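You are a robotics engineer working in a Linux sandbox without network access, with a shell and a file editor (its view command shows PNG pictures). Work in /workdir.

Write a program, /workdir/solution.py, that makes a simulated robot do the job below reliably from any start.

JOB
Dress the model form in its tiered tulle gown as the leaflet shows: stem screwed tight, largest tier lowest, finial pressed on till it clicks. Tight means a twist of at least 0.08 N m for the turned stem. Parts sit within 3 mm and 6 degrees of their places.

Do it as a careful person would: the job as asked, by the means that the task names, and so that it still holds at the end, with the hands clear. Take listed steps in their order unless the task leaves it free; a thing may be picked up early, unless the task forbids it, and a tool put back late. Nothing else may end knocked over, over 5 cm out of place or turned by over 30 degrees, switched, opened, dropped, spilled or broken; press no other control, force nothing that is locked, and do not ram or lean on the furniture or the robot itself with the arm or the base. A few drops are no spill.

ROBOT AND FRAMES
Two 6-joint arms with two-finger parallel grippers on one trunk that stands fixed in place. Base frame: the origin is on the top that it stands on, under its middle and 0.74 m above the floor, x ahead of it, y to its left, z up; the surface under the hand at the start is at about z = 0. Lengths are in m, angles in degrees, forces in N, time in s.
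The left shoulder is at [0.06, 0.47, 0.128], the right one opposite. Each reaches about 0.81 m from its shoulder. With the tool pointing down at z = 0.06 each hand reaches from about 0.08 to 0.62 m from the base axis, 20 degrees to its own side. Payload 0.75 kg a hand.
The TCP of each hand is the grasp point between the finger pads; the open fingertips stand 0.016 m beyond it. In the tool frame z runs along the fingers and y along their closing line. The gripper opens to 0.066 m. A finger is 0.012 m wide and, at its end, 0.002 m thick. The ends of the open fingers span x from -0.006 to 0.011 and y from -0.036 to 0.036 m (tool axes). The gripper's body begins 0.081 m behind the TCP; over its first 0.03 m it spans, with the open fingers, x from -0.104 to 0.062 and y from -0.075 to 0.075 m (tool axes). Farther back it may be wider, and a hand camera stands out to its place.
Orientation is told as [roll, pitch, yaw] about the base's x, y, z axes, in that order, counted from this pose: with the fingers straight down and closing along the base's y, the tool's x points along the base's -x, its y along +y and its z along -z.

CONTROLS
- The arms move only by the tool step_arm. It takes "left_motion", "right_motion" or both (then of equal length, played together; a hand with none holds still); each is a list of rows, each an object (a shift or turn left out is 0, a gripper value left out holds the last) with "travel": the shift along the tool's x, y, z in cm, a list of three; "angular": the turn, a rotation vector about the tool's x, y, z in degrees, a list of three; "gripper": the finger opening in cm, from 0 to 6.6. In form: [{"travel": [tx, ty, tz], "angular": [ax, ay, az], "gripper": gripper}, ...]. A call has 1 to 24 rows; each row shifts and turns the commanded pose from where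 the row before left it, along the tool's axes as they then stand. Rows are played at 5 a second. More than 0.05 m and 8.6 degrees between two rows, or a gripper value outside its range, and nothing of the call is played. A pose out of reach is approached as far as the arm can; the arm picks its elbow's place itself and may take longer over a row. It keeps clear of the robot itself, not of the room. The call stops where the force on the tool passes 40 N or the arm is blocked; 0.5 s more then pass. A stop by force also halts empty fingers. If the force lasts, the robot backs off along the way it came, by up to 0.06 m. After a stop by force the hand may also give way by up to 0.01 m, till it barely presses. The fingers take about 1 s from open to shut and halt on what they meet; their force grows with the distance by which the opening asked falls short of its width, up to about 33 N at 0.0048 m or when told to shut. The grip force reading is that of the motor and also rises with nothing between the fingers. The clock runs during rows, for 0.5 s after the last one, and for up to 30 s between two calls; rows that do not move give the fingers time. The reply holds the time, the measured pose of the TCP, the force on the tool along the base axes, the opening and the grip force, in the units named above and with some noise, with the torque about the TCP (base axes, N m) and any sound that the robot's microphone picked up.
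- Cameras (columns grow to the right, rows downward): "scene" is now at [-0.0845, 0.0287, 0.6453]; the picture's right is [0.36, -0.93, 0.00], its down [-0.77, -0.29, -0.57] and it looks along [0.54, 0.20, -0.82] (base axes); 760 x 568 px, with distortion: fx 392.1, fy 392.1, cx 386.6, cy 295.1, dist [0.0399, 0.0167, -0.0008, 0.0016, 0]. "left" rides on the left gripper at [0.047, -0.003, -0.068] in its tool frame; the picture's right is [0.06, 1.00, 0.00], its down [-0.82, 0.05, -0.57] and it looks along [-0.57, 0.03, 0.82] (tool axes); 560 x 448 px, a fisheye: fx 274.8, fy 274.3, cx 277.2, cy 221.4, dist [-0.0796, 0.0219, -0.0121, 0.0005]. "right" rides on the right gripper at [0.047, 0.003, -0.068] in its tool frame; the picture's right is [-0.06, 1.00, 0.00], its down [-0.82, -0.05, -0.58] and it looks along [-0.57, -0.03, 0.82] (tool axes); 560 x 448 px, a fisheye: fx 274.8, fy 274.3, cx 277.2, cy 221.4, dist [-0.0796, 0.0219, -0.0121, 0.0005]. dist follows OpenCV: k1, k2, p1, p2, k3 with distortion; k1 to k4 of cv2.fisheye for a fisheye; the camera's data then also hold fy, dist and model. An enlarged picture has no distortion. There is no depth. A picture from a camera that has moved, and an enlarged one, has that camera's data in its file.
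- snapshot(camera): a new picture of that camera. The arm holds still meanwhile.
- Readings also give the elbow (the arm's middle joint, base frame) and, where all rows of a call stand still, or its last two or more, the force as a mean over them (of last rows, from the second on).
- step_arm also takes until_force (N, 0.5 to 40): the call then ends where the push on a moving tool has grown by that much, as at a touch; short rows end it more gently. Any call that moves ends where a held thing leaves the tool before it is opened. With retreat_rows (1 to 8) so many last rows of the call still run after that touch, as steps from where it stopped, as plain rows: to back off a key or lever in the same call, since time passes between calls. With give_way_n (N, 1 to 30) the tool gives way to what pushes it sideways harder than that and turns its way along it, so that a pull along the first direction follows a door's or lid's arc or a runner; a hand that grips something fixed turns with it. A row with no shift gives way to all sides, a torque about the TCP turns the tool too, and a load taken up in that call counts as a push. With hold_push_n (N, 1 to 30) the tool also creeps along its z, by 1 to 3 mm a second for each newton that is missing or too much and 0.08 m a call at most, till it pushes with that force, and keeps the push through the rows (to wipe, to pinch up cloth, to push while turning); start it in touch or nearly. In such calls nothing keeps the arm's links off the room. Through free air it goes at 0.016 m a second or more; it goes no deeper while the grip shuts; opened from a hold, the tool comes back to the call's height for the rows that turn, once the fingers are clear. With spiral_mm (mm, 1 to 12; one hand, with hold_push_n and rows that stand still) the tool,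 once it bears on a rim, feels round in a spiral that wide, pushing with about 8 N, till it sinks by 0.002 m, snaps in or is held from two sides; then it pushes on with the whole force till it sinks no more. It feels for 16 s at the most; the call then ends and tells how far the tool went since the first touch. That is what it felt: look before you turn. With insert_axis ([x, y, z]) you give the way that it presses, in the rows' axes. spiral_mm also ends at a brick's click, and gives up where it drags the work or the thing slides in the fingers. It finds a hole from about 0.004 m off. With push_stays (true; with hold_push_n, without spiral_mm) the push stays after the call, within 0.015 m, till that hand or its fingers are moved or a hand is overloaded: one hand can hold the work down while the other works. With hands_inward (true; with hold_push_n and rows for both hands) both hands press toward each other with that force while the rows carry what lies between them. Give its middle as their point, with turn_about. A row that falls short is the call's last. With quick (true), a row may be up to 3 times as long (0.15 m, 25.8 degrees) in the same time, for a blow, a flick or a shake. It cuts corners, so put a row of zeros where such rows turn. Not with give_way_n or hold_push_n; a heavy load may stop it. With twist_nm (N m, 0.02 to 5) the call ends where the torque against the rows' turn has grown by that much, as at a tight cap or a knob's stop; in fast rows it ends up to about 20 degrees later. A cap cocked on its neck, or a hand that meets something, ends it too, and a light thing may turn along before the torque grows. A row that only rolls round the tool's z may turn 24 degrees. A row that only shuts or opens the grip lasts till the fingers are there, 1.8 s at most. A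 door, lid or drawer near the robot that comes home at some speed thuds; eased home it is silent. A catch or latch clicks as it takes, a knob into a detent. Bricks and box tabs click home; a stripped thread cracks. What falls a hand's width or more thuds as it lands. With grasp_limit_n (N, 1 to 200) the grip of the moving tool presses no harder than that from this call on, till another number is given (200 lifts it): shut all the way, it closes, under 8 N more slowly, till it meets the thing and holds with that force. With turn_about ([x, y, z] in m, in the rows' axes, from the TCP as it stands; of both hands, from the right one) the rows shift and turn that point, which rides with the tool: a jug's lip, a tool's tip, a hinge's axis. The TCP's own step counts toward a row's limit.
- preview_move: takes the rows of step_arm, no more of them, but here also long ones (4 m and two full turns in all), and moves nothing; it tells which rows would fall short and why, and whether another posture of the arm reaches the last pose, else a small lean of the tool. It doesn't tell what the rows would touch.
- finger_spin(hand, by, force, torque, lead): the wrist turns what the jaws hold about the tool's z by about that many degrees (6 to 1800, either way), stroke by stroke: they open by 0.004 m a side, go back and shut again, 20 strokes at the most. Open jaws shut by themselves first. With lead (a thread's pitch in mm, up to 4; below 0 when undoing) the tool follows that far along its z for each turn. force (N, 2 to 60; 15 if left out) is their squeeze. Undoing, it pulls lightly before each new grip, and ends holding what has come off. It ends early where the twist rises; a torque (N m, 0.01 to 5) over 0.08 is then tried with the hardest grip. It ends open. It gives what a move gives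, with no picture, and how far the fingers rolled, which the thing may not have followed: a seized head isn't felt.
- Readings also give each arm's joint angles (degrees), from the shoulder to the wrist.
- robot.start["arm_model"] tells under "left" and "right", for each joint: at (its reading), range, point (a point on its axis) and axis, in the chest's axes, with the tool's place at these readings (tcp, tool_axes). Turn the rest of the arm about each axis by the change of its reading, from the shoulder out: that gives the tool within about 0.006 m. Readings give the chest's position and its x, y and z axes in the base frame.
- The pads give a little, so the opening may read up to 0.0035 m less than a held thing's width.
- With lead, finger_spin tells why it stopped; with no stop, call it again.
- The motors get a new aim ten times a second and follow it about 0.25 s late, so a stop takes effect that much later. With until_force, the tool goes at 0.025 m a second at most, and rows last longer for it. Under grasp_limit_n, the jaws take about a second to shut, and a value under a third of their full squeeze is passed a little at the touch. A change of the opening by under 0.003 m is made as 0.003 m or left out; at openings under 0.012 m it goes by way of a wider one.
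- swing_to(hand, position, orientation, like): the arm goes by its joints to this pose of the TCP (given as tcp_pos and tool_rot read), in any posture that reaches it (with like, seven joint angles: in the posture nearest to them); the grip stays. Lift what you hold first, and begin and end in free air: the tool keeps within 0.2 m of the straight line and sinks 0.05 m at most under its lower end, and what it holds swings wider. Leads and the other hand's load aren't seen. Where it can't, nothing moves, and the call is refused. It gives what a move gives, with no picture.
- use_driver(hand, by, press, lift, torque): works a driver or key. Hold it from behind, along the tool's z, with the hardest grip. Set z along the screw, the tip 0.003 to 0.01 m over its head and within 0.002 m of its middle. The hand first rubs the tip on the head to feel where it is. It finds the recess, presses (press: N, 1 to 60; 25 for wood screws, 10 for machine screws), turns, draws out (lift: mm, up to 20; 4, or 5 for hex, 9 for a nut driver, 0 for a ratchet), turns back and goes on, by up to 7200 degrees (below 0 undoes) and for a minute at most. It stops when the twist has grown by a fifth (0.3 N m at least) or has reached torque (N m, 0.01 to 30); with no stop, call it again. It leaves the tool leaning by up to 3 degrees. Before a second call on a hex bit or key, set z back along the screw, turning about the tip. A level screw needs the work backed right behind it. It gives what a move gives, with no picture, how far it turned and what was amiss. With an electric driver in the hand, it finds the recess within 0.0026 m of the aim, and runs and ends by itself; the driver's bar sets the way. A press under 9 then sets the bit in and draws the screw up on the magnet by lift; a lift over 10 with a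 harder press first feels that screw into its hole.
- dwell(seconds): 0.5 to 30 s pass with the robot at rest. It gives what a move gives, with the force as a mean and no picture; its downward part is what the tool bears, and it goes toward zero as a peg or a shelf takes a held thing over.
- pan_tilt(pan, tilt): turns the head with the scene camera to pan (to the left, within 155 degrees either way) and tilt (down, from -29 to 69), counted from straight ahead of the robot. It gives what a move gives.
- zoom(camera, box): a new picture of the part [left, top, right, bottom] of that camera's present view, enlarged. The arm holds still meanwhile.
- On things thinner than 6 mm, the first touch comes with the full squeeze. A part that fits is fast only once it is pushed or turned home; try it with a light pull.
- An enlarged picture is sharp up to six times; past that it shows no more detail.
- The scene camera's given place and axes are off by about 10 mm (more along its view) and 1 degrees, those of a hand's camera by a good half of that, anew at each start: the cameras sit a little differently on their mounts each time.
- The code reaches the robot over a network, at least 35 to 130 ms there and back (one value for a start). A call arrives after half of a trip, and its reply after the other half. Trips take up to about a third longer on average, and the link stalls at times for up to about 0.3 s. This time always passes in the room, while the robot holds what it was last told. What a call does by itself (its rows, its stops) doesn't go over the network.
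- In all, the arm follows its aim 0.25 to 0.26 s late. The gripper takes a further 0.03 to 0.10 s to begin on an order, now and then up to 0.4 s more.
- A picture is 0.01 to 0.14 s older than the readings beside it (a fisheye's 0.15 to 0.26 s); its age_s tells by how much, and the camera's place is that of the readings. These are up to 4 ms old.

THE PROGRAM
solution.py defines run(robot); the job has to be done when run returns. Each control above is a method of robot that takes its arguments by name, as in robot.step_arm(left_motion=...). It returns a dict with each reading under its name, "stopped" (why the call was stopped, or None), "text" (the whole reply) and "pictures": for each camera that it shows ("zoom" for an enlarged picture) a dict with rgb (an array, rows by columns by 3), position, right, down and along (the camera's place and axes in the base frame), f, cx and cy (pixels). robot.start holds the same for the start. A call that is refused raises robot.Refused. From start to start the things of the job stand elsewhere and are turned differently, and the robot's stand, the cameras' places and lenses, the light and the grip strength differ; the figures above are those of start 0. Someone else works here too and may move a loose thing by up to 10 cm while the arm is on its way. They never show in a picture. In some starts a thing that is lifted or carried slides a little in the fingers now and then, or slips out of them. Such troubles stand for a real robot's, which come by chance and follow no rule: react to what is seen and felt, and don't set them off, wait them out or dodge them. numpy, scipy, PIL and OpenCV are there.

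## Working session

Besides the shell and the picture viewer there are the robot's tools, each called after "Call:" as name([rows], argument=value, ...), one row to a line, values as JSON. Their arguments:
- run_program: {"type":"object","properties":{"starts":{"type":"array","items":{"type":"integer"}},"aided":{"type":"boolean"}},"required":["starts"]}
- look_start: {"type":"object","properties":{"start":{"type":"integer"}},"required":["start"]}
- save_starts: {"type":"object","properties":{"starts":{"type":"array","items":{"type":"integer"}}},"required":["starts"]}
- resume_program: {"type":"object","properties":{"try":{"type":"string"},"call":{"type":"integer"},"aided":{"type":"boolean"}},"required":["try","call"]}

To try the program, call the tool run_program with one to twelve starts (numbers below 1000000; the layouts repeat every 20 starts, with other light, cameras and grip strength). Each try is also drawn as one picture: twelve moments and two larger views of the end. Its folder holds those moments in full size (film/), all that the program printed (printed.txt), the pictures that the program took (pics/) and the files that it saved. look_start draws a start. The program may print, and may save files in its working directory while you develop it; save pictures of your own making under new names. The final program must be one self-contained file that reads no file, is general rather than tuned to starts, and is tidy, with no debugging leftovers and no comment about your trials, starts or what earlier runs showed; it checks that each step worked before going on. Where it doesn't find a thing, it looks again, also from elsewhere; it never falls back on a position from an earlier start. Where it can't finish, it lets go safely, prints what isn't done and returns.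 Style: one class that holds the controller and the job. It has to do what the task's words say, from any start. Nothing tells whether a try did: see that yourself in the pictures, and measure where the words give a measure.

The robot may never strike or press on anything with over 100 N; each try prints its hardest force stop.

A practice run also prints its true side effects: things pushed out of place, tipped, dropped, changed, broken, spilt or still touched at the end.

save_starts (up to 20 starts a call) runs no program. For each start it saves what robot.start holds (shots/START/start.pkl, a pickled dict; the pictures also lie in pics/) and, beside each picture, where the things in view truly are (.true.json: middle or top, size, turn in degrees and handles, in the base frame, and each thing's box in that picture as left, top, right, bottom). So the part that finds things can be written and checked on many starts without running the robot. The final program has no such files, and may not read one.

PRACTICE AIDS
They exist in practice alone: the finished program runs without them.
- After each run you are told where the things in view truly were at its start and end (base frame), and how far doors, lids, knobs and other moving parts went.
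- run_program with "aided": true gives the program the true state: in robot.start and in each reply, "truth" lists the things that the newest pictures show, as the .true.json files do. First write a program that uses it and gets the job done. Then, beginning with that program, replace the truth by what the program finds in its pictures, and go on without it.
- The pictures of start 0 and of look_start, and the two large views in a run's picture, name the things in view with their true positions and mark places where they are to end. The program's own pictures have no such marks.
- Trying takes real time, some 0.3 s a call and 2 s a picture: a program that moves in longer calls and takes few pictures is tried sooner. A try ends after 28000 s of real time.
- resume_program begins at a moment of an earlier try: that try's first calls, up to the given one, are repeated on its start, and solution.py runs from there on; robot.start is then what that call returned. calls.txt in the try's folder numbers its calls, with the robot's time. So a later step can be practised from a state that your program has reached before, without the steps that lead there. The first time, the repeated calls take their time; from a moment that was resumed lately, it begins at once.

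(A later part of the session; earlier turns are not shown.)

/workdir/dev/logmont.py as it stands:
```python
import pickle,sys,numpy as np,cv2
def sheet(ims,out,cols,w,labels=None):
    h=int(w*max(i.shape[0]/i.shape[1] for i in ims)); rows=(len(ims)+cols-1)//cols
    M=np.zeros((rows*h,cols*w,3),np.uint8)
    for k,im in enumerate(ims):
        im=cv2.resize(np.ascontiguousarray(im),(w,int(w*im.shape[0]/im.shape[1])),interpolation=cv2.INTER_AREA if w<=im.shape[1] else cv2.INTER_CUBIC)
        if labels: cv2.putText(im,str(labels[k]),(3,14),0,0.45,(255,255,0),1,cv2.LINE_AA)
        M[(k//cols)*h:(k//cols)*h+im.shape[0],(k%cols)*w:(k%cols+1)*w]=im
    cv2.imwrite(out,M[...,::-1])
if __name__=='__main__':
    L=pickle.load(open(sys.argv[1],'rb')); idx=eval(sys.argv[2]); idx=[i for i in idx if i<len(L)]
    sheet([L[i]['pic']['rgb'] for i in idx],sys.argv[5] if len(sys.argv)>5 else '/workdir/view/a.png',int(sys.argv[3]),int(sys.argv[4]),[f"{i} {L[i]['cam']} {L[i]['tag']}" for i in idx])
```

View /workdir/view/a.png

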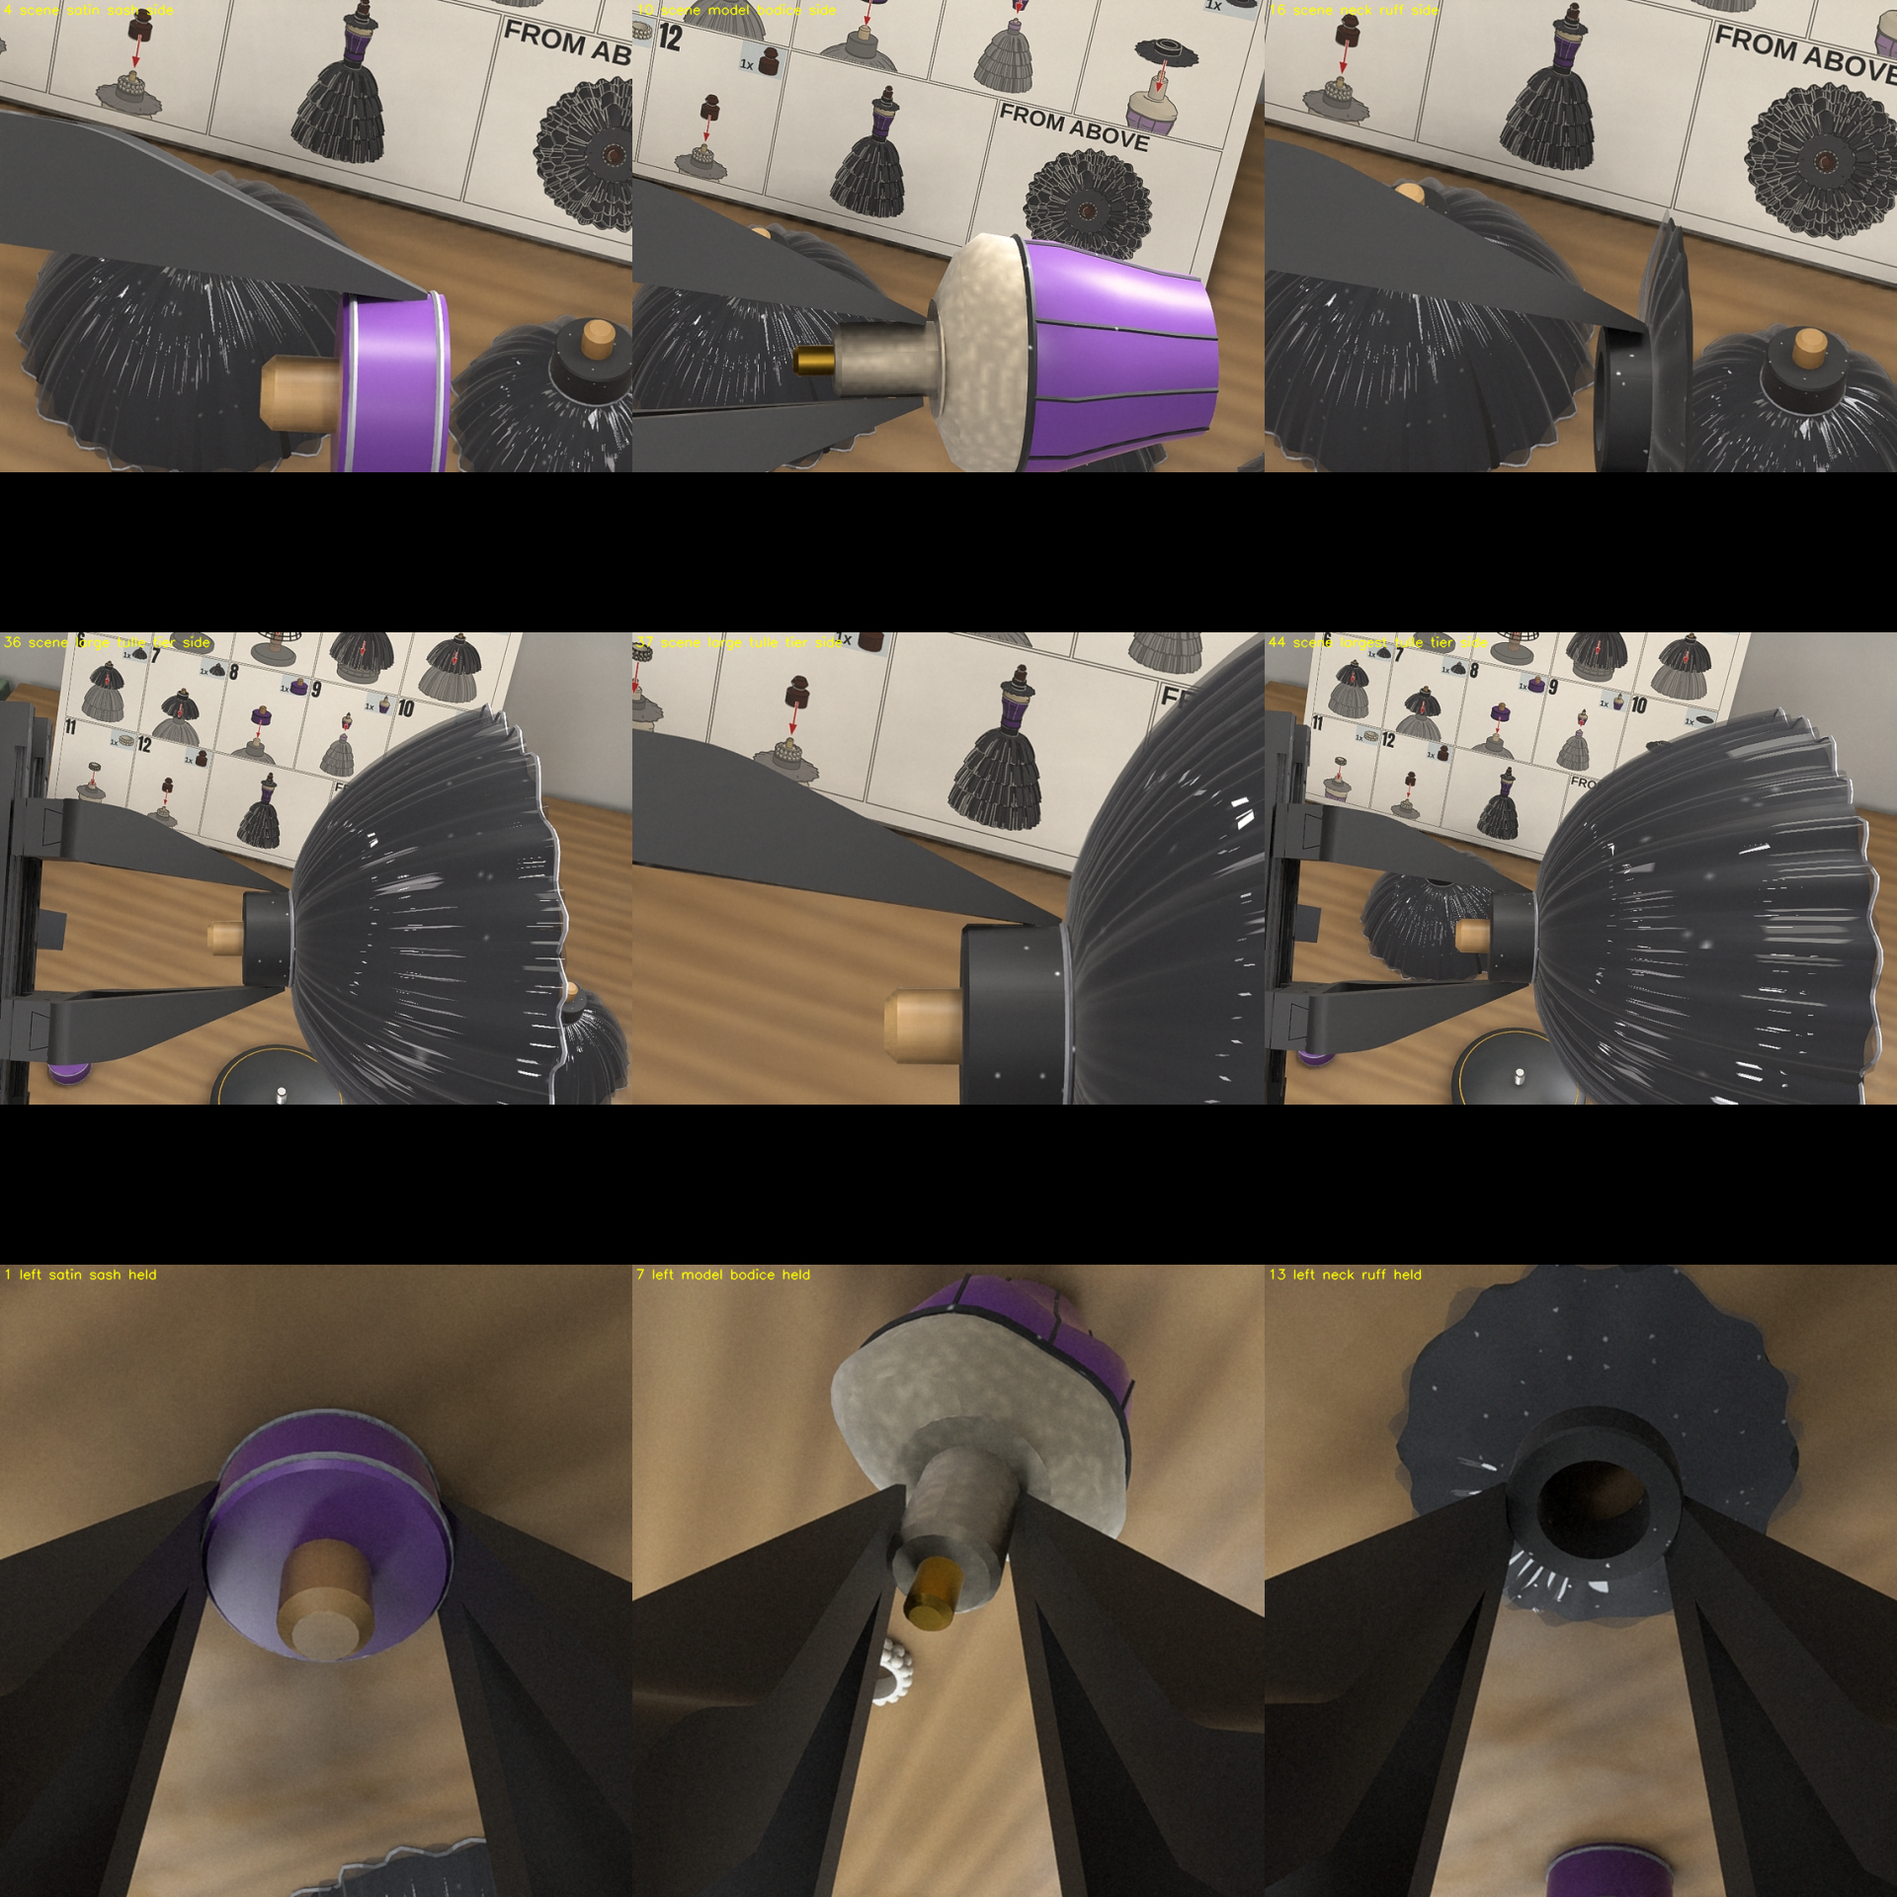

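```bash
cd /workdir && cat > dev/grid.py <<'EOF'
import pickle,sys,numpy as np,cv2
from logmont import sheet
def rectify(e,u0,u1,length,rr=(-30,30),zr=(-5,90),S=12):
    """u0 = pixel of bottom centre, u1 = pixel of top centre; virtual camera facing the part"""
    p=e['pic']; ray=lambda u:np.array([(u[0]-p['cx'])/p['f'],(u[1]-p['cy'])/p['f'],1.])
    a,b=ray(u0),ray(u1); a/=np.linalg.norm(a); b/=np.linalg.norm(b); d=length/np.linalg.norm(a-b); A,B=a*d,b*d
    ax=(B-A)/length; v=np.cross(ax,(A+B)); v/=np.linalg.norm(v)
    z,r=np.meshgrid(np.arange(zr[0],zr[1],1/S),np.arange(rr[0],rr[1],1/S))
    P=A+z[...,None]*ax+r[...,None]*v
    im=cv2.remap(p['rgb'],(P[...,0]/P[...,2]*p['f']+p['cx']).astype('f4'),(P[...,1]/P[...,2]*p['f']+p['cy']).astype('f4'),cv2.INTER_CUBIC)
    im=(255*(im/255.)**0.7).astype('u1').copy()
    for k in range(int(np.ceil(zr[0]/5))*5,zr[1],5):
        x=int((k-zr[0])*S); im[::4,x]=(0,255,255); cv2.putText(im,str(k),(x+2,12),0,0.4,(255,0,0))
    for k in range(int(np.ceil(rr[0]/5))*5,rr[1],5):
        y=int((k-rr[0])*S); im[y,::4]=(0,255,255); cv2.putText(im,str(k),(2,y+10),0,0.4,(255,0,0))
    print('dist',d); return im
if __name__=='__main__':
    L=pickle.load(open('/workdir/runs/006_start0/log.pkl','rb')); k=760/640
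    a=rectify(L[10],np.array([1232-640,361])*k,np.array([803-640,364])*k,80,(-28,22),(-4,84),14)
    b=rectify(L[4],np.array([452,400])*k,np.array([264,398])*k,28,(-20,14),(-4,32),20)
    c=rectify(L[37],np.array([1085-640,1041-640])*k,np.array([896-640,1039-640])*k,27,(-20,14),(-6,30),20)
    W=max(a.shape[1],b.shape[1]+c.shape[1]); M=np.zeros((a.shape[0]+b.shape[0],W,3),'u1'); M[:a.shape[0],:a.shape[1]]=a; M[a.shape[0]:,:b.shape[1]]=b; M[a.shape[0]:,b.shape[1]:b.shape[1]+c.shape[1]]=c
    cv2.imwrite('/workdir/view/a.png',M[...,::-1])
EOF
cd dev; python3 grid.py
```

```text
dist 304.6550142606129
dist 298.9520209225585
dist 285.7801052753696
```

View /workdir/view/a.png

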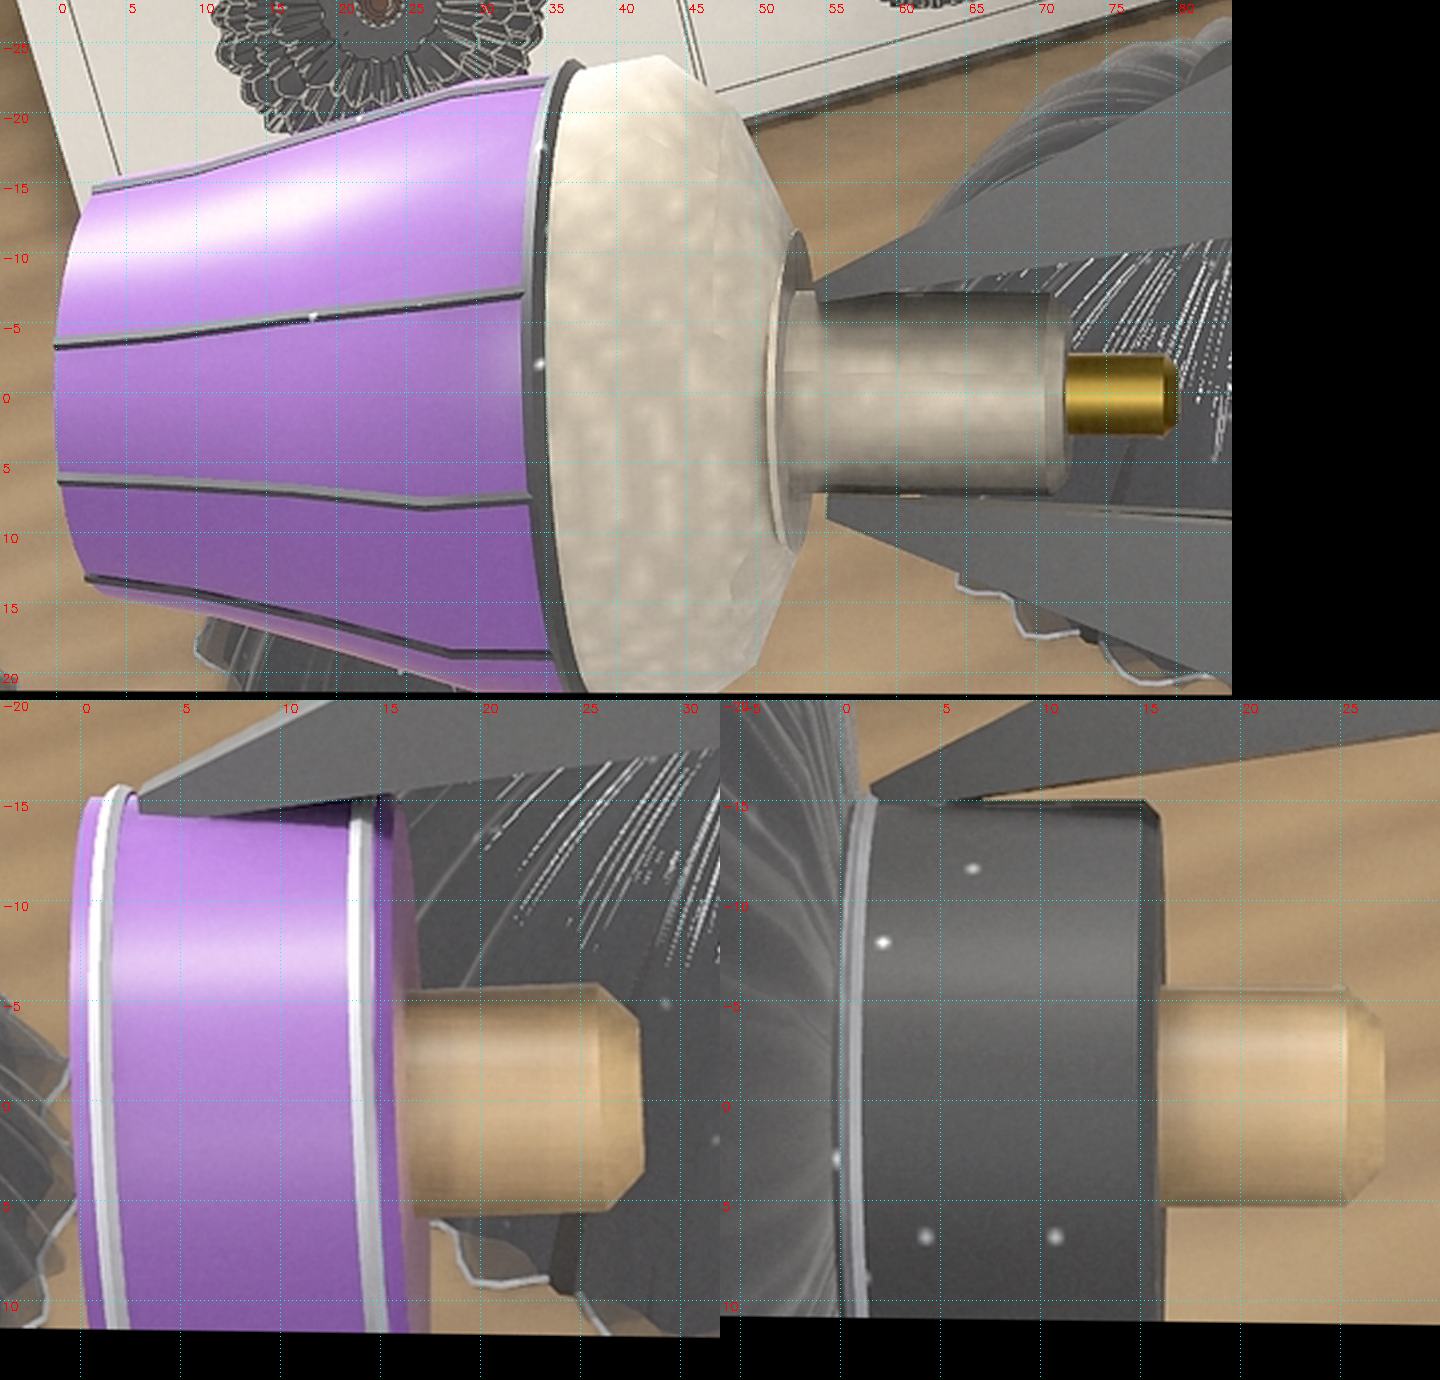

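```bash
cd /workdir && cat > dev/vis.py <<'EOF'
import numpy as np, cv2
from scipy.spatial.transform import Rotation as Rot
def unit(v): return v/np.linalg.norm(v,axis=-1,keepdims=True)
def turn(v): return cv2.Rodrigues(np.asarray(v,float))[0]
def peg(z,D): return [(D['pr'],z),(D['pr'],z+D['ph']-D['pc']),(D['pr']-D['pcr'],z+D['ph']),(0,z+D['ph'])]
DIM=dict(pr=5.9,ph=12,pc=2,pcr=2, hr=16,hh=16,hc=1,ringr=16.3,ringz=15.3, sr=16,sh=16,s1=2,s2=14.3,sring=16.4,
  cr=16,ch=22,cc=1, fr=54,fz1=9,fr2=49,fz2=16,goldr=47.5,goldz=16.2,str=3.7,stc=0.8,sth=33,
  mr=13.8,mh=40,mc=1.2,mcr=1.5,g1=12,g2=15,g3=18,gr=12,mhole=4,
  nr=7.5,nz=72,nc=1,ncr=1,pinr=3,pinc=1,colr=11.5,colz=53,
  rr=12,rh=11,rhole=8,rz=4, kr=9.7,kh=8,khole=8,kout=11.6,
  ir=10,i1=13,ir2=5,i2=17,ir3=7.5,i3=21,ir4=4,ih=26,ihole=3.2,ic=0.7)
def shapes(D=DIM):
    S={}
    # profile rows: (r, z); 'skip' vertices give no edge; 'soft' segments give no outline; rings are thin bright lines
    for n,H,R in (('largest',112,80),('large',92,75),('medium',79,64),('small',65,51)):
        t=H-D['ph']
        S[n]=dict(profile=[(0,0),(R,0),(D['hr'],t-D['hh']),(D['hr'],t-D['hc']),(D['hr']-D['hc'],t)]+peg(t,D),skip=[1,2],soft=[1],rings=[(D['ringr'],t-D['ringz'])],pivot=t)
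    t=76-D['ph']
    S['cage']=dict(profile=[(0,t-D['ch']),(D['cr'],t-D['ch']),(D['cr'],t-D['cc']),(D['cr']-D['cc'],t)]+peg(t,D),skip=[1],rings=[],pivot=t)
    S['sash']=dict(profile=[(0,0),(D['sr'],0),(D['sr'],D['sh']-1),(D['sr']-1,D['sh'])]+peg(D['sh'],D),skip=[1,2],rings=[(D['sring'],D['s1']),(D['sring'],D['s2'])],pivot=16)
    S['foot']=dict(profile=[(0,0),(D['fr'],0),(D['fr'],D['fz1']),(D['fr2'],D['fz2']),(D['str'],D['fz2']),(D['str'],D['sth']-D['stc']),(D['str']-D['stc'],D['sth']),(0,D['sth'])],skip=[3],rings=[(D['goldr'],D['goldz'])],pivot=16)
    S['stem']=dict(profile=[(0,8),(D['mhole'],8),(D['mhole'],0),(D['mr']-D['mcr'],0),(D['mr'],D['mc']),(D['mr'],D['g1']),(D['gr'],D['g2']),(D['mr'],D['g3']),(D['mr'],D['mh']-D['mc']),(D['mr']-D['mcr'],D['mh'])]+peg(D['mh'],D),skip=[1],soft=[1],rings=[],pivot=26)
    S['bodice']=dict(profile=[(0,D['colz']-1),(D['colr'],D['colz']-1),(D['colr'],D['colz']),(D['nr'],D['colz']),(D['nr'],D['nz']-D['nc']),(D['nr']-D['ncr'],D['nz']),(D['pinr'],D['nz']),(D['pinr'],80-D['pinc']),(D['pinr']-D['pinc'],80),(0,80)],skip=[1],rings=[],pivot=70)
    S['ruff']=dict(profile=[(D['rhole'],0),(27,0),(D['rr'],D['rz']),(D['rr'],D['rh']),(D['rhole'],D['rh']),(D['rhole'],0)],skip=[1,5],soft=[1,4],rings=[],pivot=8)
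    S['choker']=dict(profile=[(D['khole'],0),(D['kout'],0),(D['kout'],5),(D['kr'],D['kh']),(D['khole'],D['kh']),(D['khole'],0)],skip=[1,2,5],soft=[1,2,4],rings=[],pivot=5)
    S['finial']=dict(profile=[(0,8),(D['ihole'],8),(D['ihole'],0),(D['ir']-D['ic'],0),(D['ir'],D['ic']),(D['ir'],D['i1']),(D['ir2'],D['i2']),(D['ir3'],D['i3']),(D['ir4'],D['ih']),(0,D['ih'])],skip=[1],soft=[1],rings=[],pivot=10)
    return S
SHAPES=shapes()
def frame(c,a):
    u=-c+(c@a)*a
    u=unit(u) if np.linalg.norm(u)>1e-6 else unit(np.cross(a,[1,0.3,0.1]))
    return np.c_[u,np.cross(a,u),a]
def outline_local(sh,E,step):
    """points, tangents, ridge flags, ids in the part's frame (mm), eye at E (mm)"""
    pr=np.array(sh['profile'],float); P=[];T=[];K=[];I=[]
    circ=[(r,z,0,i) for i,(r,z) in enumerate(pr) if r>0 and i not in sh.get('skip',[])]+[(r,z,1,100+j) for j,(r,z) in enumerate(sh['rings'])]
    for r,z,k,i in circ:
        n=int(np.clip(2*np.pi*r/step,12,90)); t=(np.arange(n)+0.5)*2*np.pi/n
        P.append(np.c_[r*np.cos(t),r*np.sin(t),np.full(n,z)]); T.append(np.c_[-np.sin(t),np.cos(t),np.zeros(n)]); K.append(np.full(n,k)); I.append(np.c_[np.full(n,i),np.full(n,-1.),t])
    for i in range(len(pr)-1):
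        (r1,z1),(r2,z2)=pr[i],pr[i+1]
        if abs(z2-z1)<1e-6 or i in sh.get('soft',[]): continue
        cs=(r1+(r2-r1)/(z2-z1)*(E[2]-z1))/E[0]
        if abs(cs)>=1: continue
        n=max(1,int(np.hypot(r2-r1,z2-z1)/step)); s=(np.arange(n)+0.5)/n
        for sn in (np.sqrt(1-cs*cs),-np.sqrt(1-cs*cs)):
            r=r1+(r2-r1)*s; P.append(np.c_[r*cs,r*sn,z1+(z2-z1)*s]); T.append(np.tile([(r2-r1)*cs,(r2-r1)*sn,z2-z1],(n,1))); K.append(np.zeros(n)); I.append(np.c_[np.full(n,i),s,np.full(n,np.arctan2(sn,cs))])
    P,T,K,I=np.vstack(P),unit(np.vstack(T)),np.concatenate(K),np.vstack(I)
    # hidden points: the ray to the eye crosses a band of the profile
    d=unit(E-P); r1,z1,r2,z2=pr[:-1,0],pr[:-1,1],pr[1:,0],pr[1:,1]
    dz=np.where(abs(z2-z1)<1e-3,1e-3,z2-z1); m=(r2-r1)/dz
    g=r1+m*(P[:,2:]-z1); h=m*d[:,2:]
    A=(d[:,:2]**2).sum(1)[:,None]-h*h; B=(P[:,:2]*d[:,:2]).sum(1)[:,None]-g*h; C=(P[:,:2]**2).sum(1)[:,None]-g*g
    disc=B*B-A*C; root=np.sqrt(np.maximum(disc,0)); hid=np.zeros(len(P),bool)
    for sg in (1,-1):
        t=(-B+sg*root)/np.where(abs(A)<1e-12,1e-12,A); s=(P[:,2:]+t*d[:,2:]-z1)/dz
        hid|=((disc>0)&(t>0.4)&(s>=0)&(s<=1)).any(1)
    return P[~hid],T[~hid],K[~hid]>0,I[~hid]
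def outline(sh,c,a,step):
    F=frame(c,a); P,T,K,I=outline_local(sh,-F.T@c*1000,step)
    return c+P@F.T/1000,T@F.T,K,I
def pix(pic,P): return P[...,:2]/P[...,2:]*pic['f']+[pic['cx'],pic['cy']]
def prep(pic):
    if 'tone' not in pic: pic['tone']=np.log(pic['rgb'].astype('f4')+25)
    return pic['tone']
def profiles(pic,u,n,ridge,reach,width,linew,blur=1.0):
    """edge strength along each normal, offsets -reach..reach"""
    tone=prep(pic); sp=max(blur/1.5,0.5)
    key=('blur',round(blur,1))
    if key not in pic: pic[key]=cv2.GaussianBlur(tone,(0,0),blur)
    k=max(1,int(round(linew/sp))); m=int(reach/sp); d=np.arange(-m-k,m+k+1)*sp; t=np.c_[-n[:,1],n[:,0]]
    acc=0
    for w in (-width,0,width):
        q=(u[:,None]+d[None,:,None]*n[:,None]+w*t[:,None]).astype('f4')
        acc=acc+cv2.remap(pic[key],q[...,0],q[...,1],cv2.INTER_LINEAR,borderMode=cv2.BORDER_REPLICATE)/3
    N=acc.shape[1]
    g=np.linalg.norm(acc[:,k+1:N-k+1]-acc[:,k-1:N-k-1],axis=2)/(2*sp)*blur*2.5
    v=acc.mean(2); l=np.minimum(v[:,k:-k]-v[:,:-2*k],v[:,k:-k]-v[:,2*k:]); l2=v[:,k:-k]-(v[:,:-2*k]+v[:,2*k:])/2
    rd=np.where(l>0,np.maximum(l2,0),0)*1.7
    return d[k:-k],np.where(ridge[:,None],rd,g)
def peaks(d,s,floor):
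    a,b,c=s[:,:-2],s[:,1:-1],s[:,2:]; is_=(b>a)&(b>=c)&(b>floor)
    off=d[1:-1]+(d[1]-d[0])*0.5*(a-c)/np.minimum(a-2*b+c,-1e-9)
    return np.where(is_,off,0),np.where(is_,b,0)
def samples(pic,sh,c,a,hide=None,gap=6):
    mm=(c+a*sh['pivot']/1000)[2]*1000/pic['f']
    P,T,K,I=outline(sh,c,a,max(gap*mm,0.6)); u=pix(pic,P); t=unit(pix(pic,P+T*1e-5)-u); n=np.c_[t[:,1],-t[:,0]]
    H,W=pic['rgb'].shape[:2]; ok=(u>3).all(1)&(u<[W-4,H-4]).all(1)&(P[:,2]>0.01)
    if hide is not None: ok&=~hide(P,u)
    return P[ok],u[ok],n[ok],K[ok],I[ok],mm
def coarse(pic,sh,c,a,reach,hide=None,scales=(1,),top=1):
    """best shifts of the outline over the picture; reach in m"""
    tone=prep(pic); out=[]; pv=c+a*sh['pivot']/1000
    mm=pv[2]*1000/pic['f']; k=min(1,mm/sh.get('cell',0.5))
    sm=cv2.GaussianBlur(cv2.resize(tone,None,fx=k,fy=k,interpolation=cv2.INTER_AREA),(0,0),0.8)
    gx,gy=cv2.Sobel(sm,cv2.CV_32F,1,0)/8,cv2.Sobel(sm,cv2.CV_32F,0,1)/8
    xx,yy,xy=(gx*gx).sum(2),(gy*gy).sum(2),(gx*gy).sum(2); den=xx+yy+0.02**2
    R=int(reach*1000/mm*k)+1
    A=np.pad(cv2.GaussianBlur(np.dstack([(xx-yy)/den,2*xy/den]),(0,0),1.0),((R,R+1),(R,R+1),(0,0)))
    for s in scales:
        c2=c+pv*(s-1); P,u,n,K,I,_=samples(pic,sh,c2,a,hide,gap=2/k)
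        if len(P)<10: continue
        q=np.round((u+0.5)*k-0.5).astype(int); w=np.c_[n[:,0]**2-n[:,1]**2,2*n[:,0]*n[:,1]].astype('f4')
        acc=np.zeros((2*R+1,2*R+1),'f4')
        for (x,y),wi in zip(q,w): acc+=A[y:y+2*R+1,x:x+2*R+1]@wi
        acc/=len(q)
        for _ in range(top):
            y,x=np.unravel_index(acc.argmax(),acc.shape); sc=acc[y,x]; acc[max(0,y-4):y+5,max(0,x-4):x+5]=-1
            out.append((sc,c2+np.r_[(x-R)/k,(y-R)/k,0]*pv[2]*s/pic['f']))
    out.sort(key=lambda t:-t[0]); return out
def refine(pic,sh,c,a,sig_t=0.005,sig_a=0.07,hide=None,start=1.0,prior=None):
    c0,a0=prior if prior else (c,a); h=sh['pivot']/1000; p0=c0+a0*h
    mm=(c+a*h)[2]*1000/pic['f']
    sig=[max(start/mm*0.7**i,0.7) for i in range(14)]; sig=[s for i,s in enumerate(sig) if i<2 or sig[i-2]>0.7]
    for s in sig:
        P,u,n,K,I,mm=samples(pic,sh,c,a,hide)
        if len(P)<12: return None
        blur=float(np.clip(s/3,1,2.5).round()) 
        d,st=profiles(pic,u,n,K,3*s+2,2,max(0.7/mm,2),blur); off,amp=peaks(d,st,0.035)
        amp=amp/(amp+0.15); pv=c+a*h
        g=np.c_[n,-(n*P[:,:2]).sum(1)/P[:,2]]*pic['f']/P[:,2:]
        J=np.c_[g,np.cross(P-pv,g)]
        W0=np.r_[np.full(3,sig_t**-2),np.full(3,sig_a**-2)]; r0=np.r_[p0-pv,np.cross(a,a0)]
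        x=np.zeros(6)
        for it in range(3):
            e=off-(J@x)[:,None]; w=amp*np.exp(-0.5*(e/s)**2); tot=w.sum(1); tgt=(w*off).sum(1)/(tot+1e-9)
            wt=tot/(tot+0.1)/max(s,1)**2/4
            Hs=(J*wt[:,None]).T@J; x=np.linalg.solve(Hs+np.diag(W0),(J*wt[:,None]).T@tgt+W0*r0)
        a=turn(x[3:])@a; c=pv+x[:3]-a*h
    near=((amp>0)&(abs(off-(J@x)[:,None])<max(1.0,0.12/mm)))
    return dict(c=c,a=a,score=near.any(1).mean(),power=(amp*near).max(1).mean(),info=Hs,n=len(P),obs=(u+n*tgt[:,None],n,wt*4,I,K))
def find(pic,sh,c,a,reach=0.015,sig_t=0.01,sig_a=0.07,hide=None,scales=(0.92,1,1.08),tries=3):
    best=None
    for sc,c2 in coarse(pic,sh,c,a,reach,hide,scales,2)[:tries]:
        r=refine(pic,sh,c2,a,sig_t,sig_a,hide)
        if r and (best is None or r['power']>best['power']): best=r; r['coarse']=sc
    return best
def camR(pic): return np.array([pic['right'],pic['down'],pic['along']]).T
def draw(pic,sh,c,a,im=None,col=(0,255,0),hide=None,z=2):
    if im is None: im=cv2.resize((255*(pic['rgb']/255.)**0.7).astype('u1'),None,fx=z,fy=z,interpolation=cv2.INTER_CUBIC)
    P,u,n,K,I,mm=samples(pic,sh,c,a,hide)
    for p,k in zip((u+0.5)*z-0.5,K): cv2.circle(im,tuple((p*16).round().astype(int).tolist()),16,(255,0,0) if k else col,-1,cv2.LINE_AA,4)
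    return im
def crop(pic,sh,c,a,im,z=2,m=15):
    u=samples(pic,sh,c,a)[1]*z
    if len(u)==0: return im
    lo,hi=u.min(0)-m*z,u.max(0)+m*z; s=int((hi-lo).max()); ce=(lo+hi)/2
    return cv2.getRectSubPix(im,(s,s),tuple(ce))
NAMES={'model form foot':'foot','turned stem':'stem','hoop cage':'cage','largest tulle tier':'largest','large tulle tier':'large','medium tulle tier':'medium','small tulle tier':'small','satin sash':'sash','model bodice':'bodice','neck ruff':'ruff','pearl choker':'choker','neck finial':'finial'}
HEIGHT=dict(foot=33,stem=52,cage=76,largest=112,large=92,medium=79,small=65,sash=28,bodice=80,ruff=11,choker=8,finial=26)
def true_pose(t):
    n=NAMES[t['name']]; y,k=np.radians([t['yaw'],t['tilt']])
    a=np.array([np.sin(y)*np.sin(k),-np.cos(y)*np.sin(k),np.cos(k)])
    return np.array(t['centre'])-a*HEIGHT[n]/2000,a
EOF
cat > dev/t1.py <<'EOF'
import pickle,sys,time
from vis import *; from logmont import sheet
np.set_printoptions(precision=2, suppress=True, linewidth=200)
L=pickle.load(open('/workdir/runs/005_start0/log.pkl','rb')); ims=[];lab=[];res={}
for i,e in enumerate(L):
    pic=e['pic']
    if 'model' in pic or e['tag'] not in NAMES: continue
    t=e['alltruth'][e['tag']]; n=NAMES[e['tag']]; sh=SHAPES[n]; c,a=true_pose(t); R=camR(pic); c,a=R.T@(c-pic['position']),R.T@a
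    t0=time.time(); r=find(pic,sh,c,a,0.025,sig_a=0.07 if e['cam']!='scene' else 0.015)
    if r is None: print(i,n,'none'); continue
    print(i,e['cam'],n,'%.2f %.2f %.2f'%(r['coarse'],r['score'],r['power']),r['n'],'dp',R@(r['c']-c+(r['a']-a)*sh['pivot']/1000)*1000,'da',np.degrees(R@(r['a']-a)),'%.2fs'%(time.time()-t0))
    res[i]=r
    ims.append(crop(pic,sh,r['c'],r['a'],draw(pic,sh,r['c'],r['a']))); lab.append(f'{i} {n}')
pickle.dump(res,open('/workdir/dev/res5.pkl','wb'))
sel=[k for k in range(len(ims)) if k%4==2][:12]
sheet([ims[k] for k in sel],'/workdir/view/a.png',4,480,[lab[k] for k in sel])
EOF
cd dev; python3 t1.py
```

```text
1 left largest 0.52 0.78 0.48 116 dp [-5.91  7.36  2.98] da [ 2.16 -1.45 -0.06] 0.05s
2 left largest 0.50 0.71 0.49 69 dp [-4.28  7.33 -1.79] da [ 1.04 -0.12 -0.01] 0.05s
4 left largest 0.53 0.74 0.50 160 dp [-0.85  4.32 -0.53] da [ 3.62 -2.16 -0.16] 0.05s
5 left largest 0.42 0.80 0.55 161 dp [-0.72  2.58 -0.32] da [ 3.57 -2.27 -0.16] 0.05s
7 left large 0.52 0.74 0.52 118 dp [ 1.07 14.46  1.91] da [ 1.33 -3.47 -0.12] 0.05s
8 left large 0.50 0.74 0.56 73 dp [ 1.68 12.35  2.7 ] da [ 0.43 -0.59 -0.  ] 0.04s
10 left large 0.51 0.79 0.55 174 dp [3.47 9.23 0.39] da [ 2.04 -3.73 -0.16] 0.04s
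11 left large 0.57 0.79 0.52 177 dp [2.6  7.62 0.47] da [ 1.9  -3.73 -0.15] 0.05s
13 left small 0.66 0.82 0.56 168 dp [ 4.89 16.45 -4.35] da [ 1.73 -4.73 -0.22] 0.05s
14 left small 0.67 0.68 0.48 116 dp [ 6.95 13.56  0.7 ] da [ 0.34 -3.26 -0.09] 0.06s
16 left small 0.68 0.80 0.55 264 dp [7.15 9.63 1.1 ] da [ 0.56 -3.97 -0.14] 0.06s
17 left small 0.62 0.80 0.56 275 dp [5.96 8.54 0.78] da [ 0.86 -3.87 -0.14] 0.05s
19 left sash 0.68 0.49 0.36 377 dp [ 2.74 17.82  9.85] da [ 1.53 -3.79 -0.15] 0.07s
20 left sash 0.64 0.65 0.45 357 dp [ 2.5  14.26  6.99] da [ 1.34 -4.08 -0.16] 0.07s
22 left sash 0.66 0.55 0.37 348 dp [ 3.55 11.65  6.36] da [ 1.46 -3.63 -0.13] 0.08s
23 left sash 0.74 0.50 0.33 360 dp [ 3.8  11.01  6.03] da [ 1.44 -3.22 -0.11] 0.08s
25 left ruff 0.55 0.86 0.53 150 dp [ 7.87 19.51 -1.11] da [ 1.01 -3.23 -0.1 ] 0.04s
26 left ruff 0.37 0.68 0.39 125 dp [ 6.37 16.51  2.1 ] da [-0.88 -2.03 -0.04] 0.03s
28 left ruff 0.53 0.78 0.45 122 dp [ 7.71 17.18 -0.71] da [ 1.11 -3.67 -0.13] 0.04s
29 left ruff 0.51 0.72 0.42 122 dp [ 7.64 17.36 -0.7 ] da [ 1.13 -3.71 -0.13] 0.03s
31 left finial 0.33 0.50 0.22 223 dp [ 14.53  24.21 -19.83] da [ 0.76  0.98 -6.51] 0.06s
32 left finial 0.29 0.38 0.17 250 dp [ 5.26 22.62  5.72] da [0.16 0.44 0.01] 0.06s
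34 left finial 0.32 0.42 0.19 216 dp [ 15.44  13.72 -19.43] da [-0.17 -0.5   1.06] 0.06s
35 left finial 0.40 0.52 0.23 218 dp [  8.17  13.03 -16.84] da [ 0.15 -0.28 -5.26] 0.06s
37 left bodice 0.44 0.66 0.38 176 dp [18.88 16.26 -0.43] da [-1.04 -5.17 -0.24] 0.04s
38 left bodice 0.45 0.67 0.39 148 dp [18.98 15.65 -1.89] da [ 0.51 -2.99 -0.08] 0.04s
40 left bodice 0.43 0.66 0.40 288 dp [15.99 11.2   0.34] da [-0.65 -4.64 -0.19] 0.07s
41 left bodice 0.50 0.56 0.35 310 dp [13.98 10.9   0.92] da [-1.88 -5.73 -0.32] 0.07s
43 left choker 0.66 0.79 0.59 184 dp [19.23 17.08  0.7 ] da [-1.16 -4.54 -0.19] 0.04s
44 left choker 0.52 0.76 0.58 161 dp [17.96 15.47  0.86] da [ 0.02 -3.52 -0.11] 0.04s
46 left choker 0.62 0.87 0.66 175 dp [15.18 11.17  1.4 ] da [-0.72 -4.77 -0.2 ] 0.05s
47 left choker 0.69 0.78 0.56 185 dp [13.34 10.68  1.38] da [-1.84 -4.59 -0.21] 0.04s
49 left foot 0.64 0.64 0.49 222 dp [10.89 18.4  -0.26] da [-0.94 -2.68 -0.07] 0.05s
50 left foot 0.75 0.75 0.55 226 dp [10.36 16.76 -1.04] da [ 0.7  -3.66 -0.12] 0.05s
52 left foot 0.54 0.67 0.50 212 dp [ 9.99 11.67 -0.5 ] da [ 0.45 -4.1  -0.15] 0.05s
53 left foot 0.49 0.55 0.42 204 dp [ 7.77 10.7  -0.83] da [ 0.09 -4.26 -0.16] 0.05s
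55 left stem 0.18 0.47 0.25 388 dp [13.2  16.79 -3.89] da [-0.2   0.16 -4.98] 0.09s
56 left stem 0.14 0.61 0.34 288 dp [11.73 16.45  1.61] da [-0.44 -0.   -3.99] 0.07s
58 left stem 0.21 0.57 0.30 330 dp [10.84 13.03  0.78] da [-1.68 -0.54 -0.72] 0.08s
59 left stem 0.36 0.56 0.34 332 dp [ 9.06 11.25  0.88] da [-0.4  -0.09 -2.11] 0.07s
61 right cage 0.60 0.75 0.50 139 dp [-1.03  5.97 -7.59] da [-0.47 -1.44 -0.02] 0.04s
62 right cage 0.54 0.77 0.49 122 dp [-6.37  3.39 -8.11] da [ 1.08 -0.75 -0.02] 0.05s
64 right cage 0.50 0.81 0.49 258 dp [-0.01  5.57 -8.27] da [-0.19 -0.69 -0.  ] 0.06s
65 right cage 0.52 0.84 0.51 255 dp [ 3.33  2.45 -8.62] da [-0.36 -0.26 -0.  ] 0.06s
67 right medium 0.59 0.76 0.47 131 dp [  2.1    5.7  -11.01] da [ 0.14  0.37 -0.  ] 0.05s
68 right medium 0.46 0.72 0.55 75 dp [ -4.16   5.23 -10.  ] da [-1.2   0.91 -0.02] 0.05s
70 right medium 0.51 0.76 0.53 191 dp [ 1.84  4.85 -9.66] da [ 0.38 -0.17 -0.  ] 0.05s
71 right medium 0.40 0.84 0.55 188 dp [ 4.61  0.82 -9.84] da [ 0.28 -0.39 -0.  ] 0.04s
72 scene foot 0.76 0.61 0.45 274 dp [-14.27 -16.06   5.36] da [ 0.04  0.33 -0.  ] 0.06s
73 scene cage 0.50 0.87 0.59 216 dp [-17.39 -17.87  15.9 ] da [-0.21  0.42 -0.  ] 0.05s
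74 scene largest 0.66 0.85 0.59 176 dp [-20.07 -13.37  10.77] da [ 0.07  0.15 -0.  ] 0.05s
75 scene large 0.55 0.89 0.61 186 dp [-24.17 -16.77  17.51] da [ 0.2   0.14 -0.  ] 0.05s
76 scene medium 0.73 0.85 0.61 209 dp [-17.26 -15.35  13.73] da [-0.15  0.09 -0.  ] 0.05s
77 scene small 0.56 0.89 0.62 195 dp [-22.2  -15.4   17.68] da [ 0.12  0.13 -0.  ] 0.05s
78 scene sash 0.81 0.75 0.51 199 dp [-36.65 -27.81  41.8 ] da [-0.48 -0.35 -0.  ] 0.05s
79 scene bodice 0.46 0.68 0.42 174 dp [-22.52 -20.95  22.63] da [ 0.27  0.59 -0.  ] 0.05s
80 scene ruff 0.64 0.77 0.47 111 dp [-28.79 -26.92  31.81] da [ 0.15 -0.2  -0.  ] 0.04s
81 scene choker 0.65 0.76 0.58 83 dp [-14.25 -18.11   0.22] da [ 0.  -0.1 -0. ] 0.04s
82 scene stem 0.28 0.62 0.39 273 dp [-21.38 -16.79  18.58] da [ 0.35  0.13 -0.51] 0.07s
83 scene finial 0.26 0.37 0.22 115 dp [-10.67   0.35 -14.56] da [-0.07 -0.18  0.21] 0.04s
```

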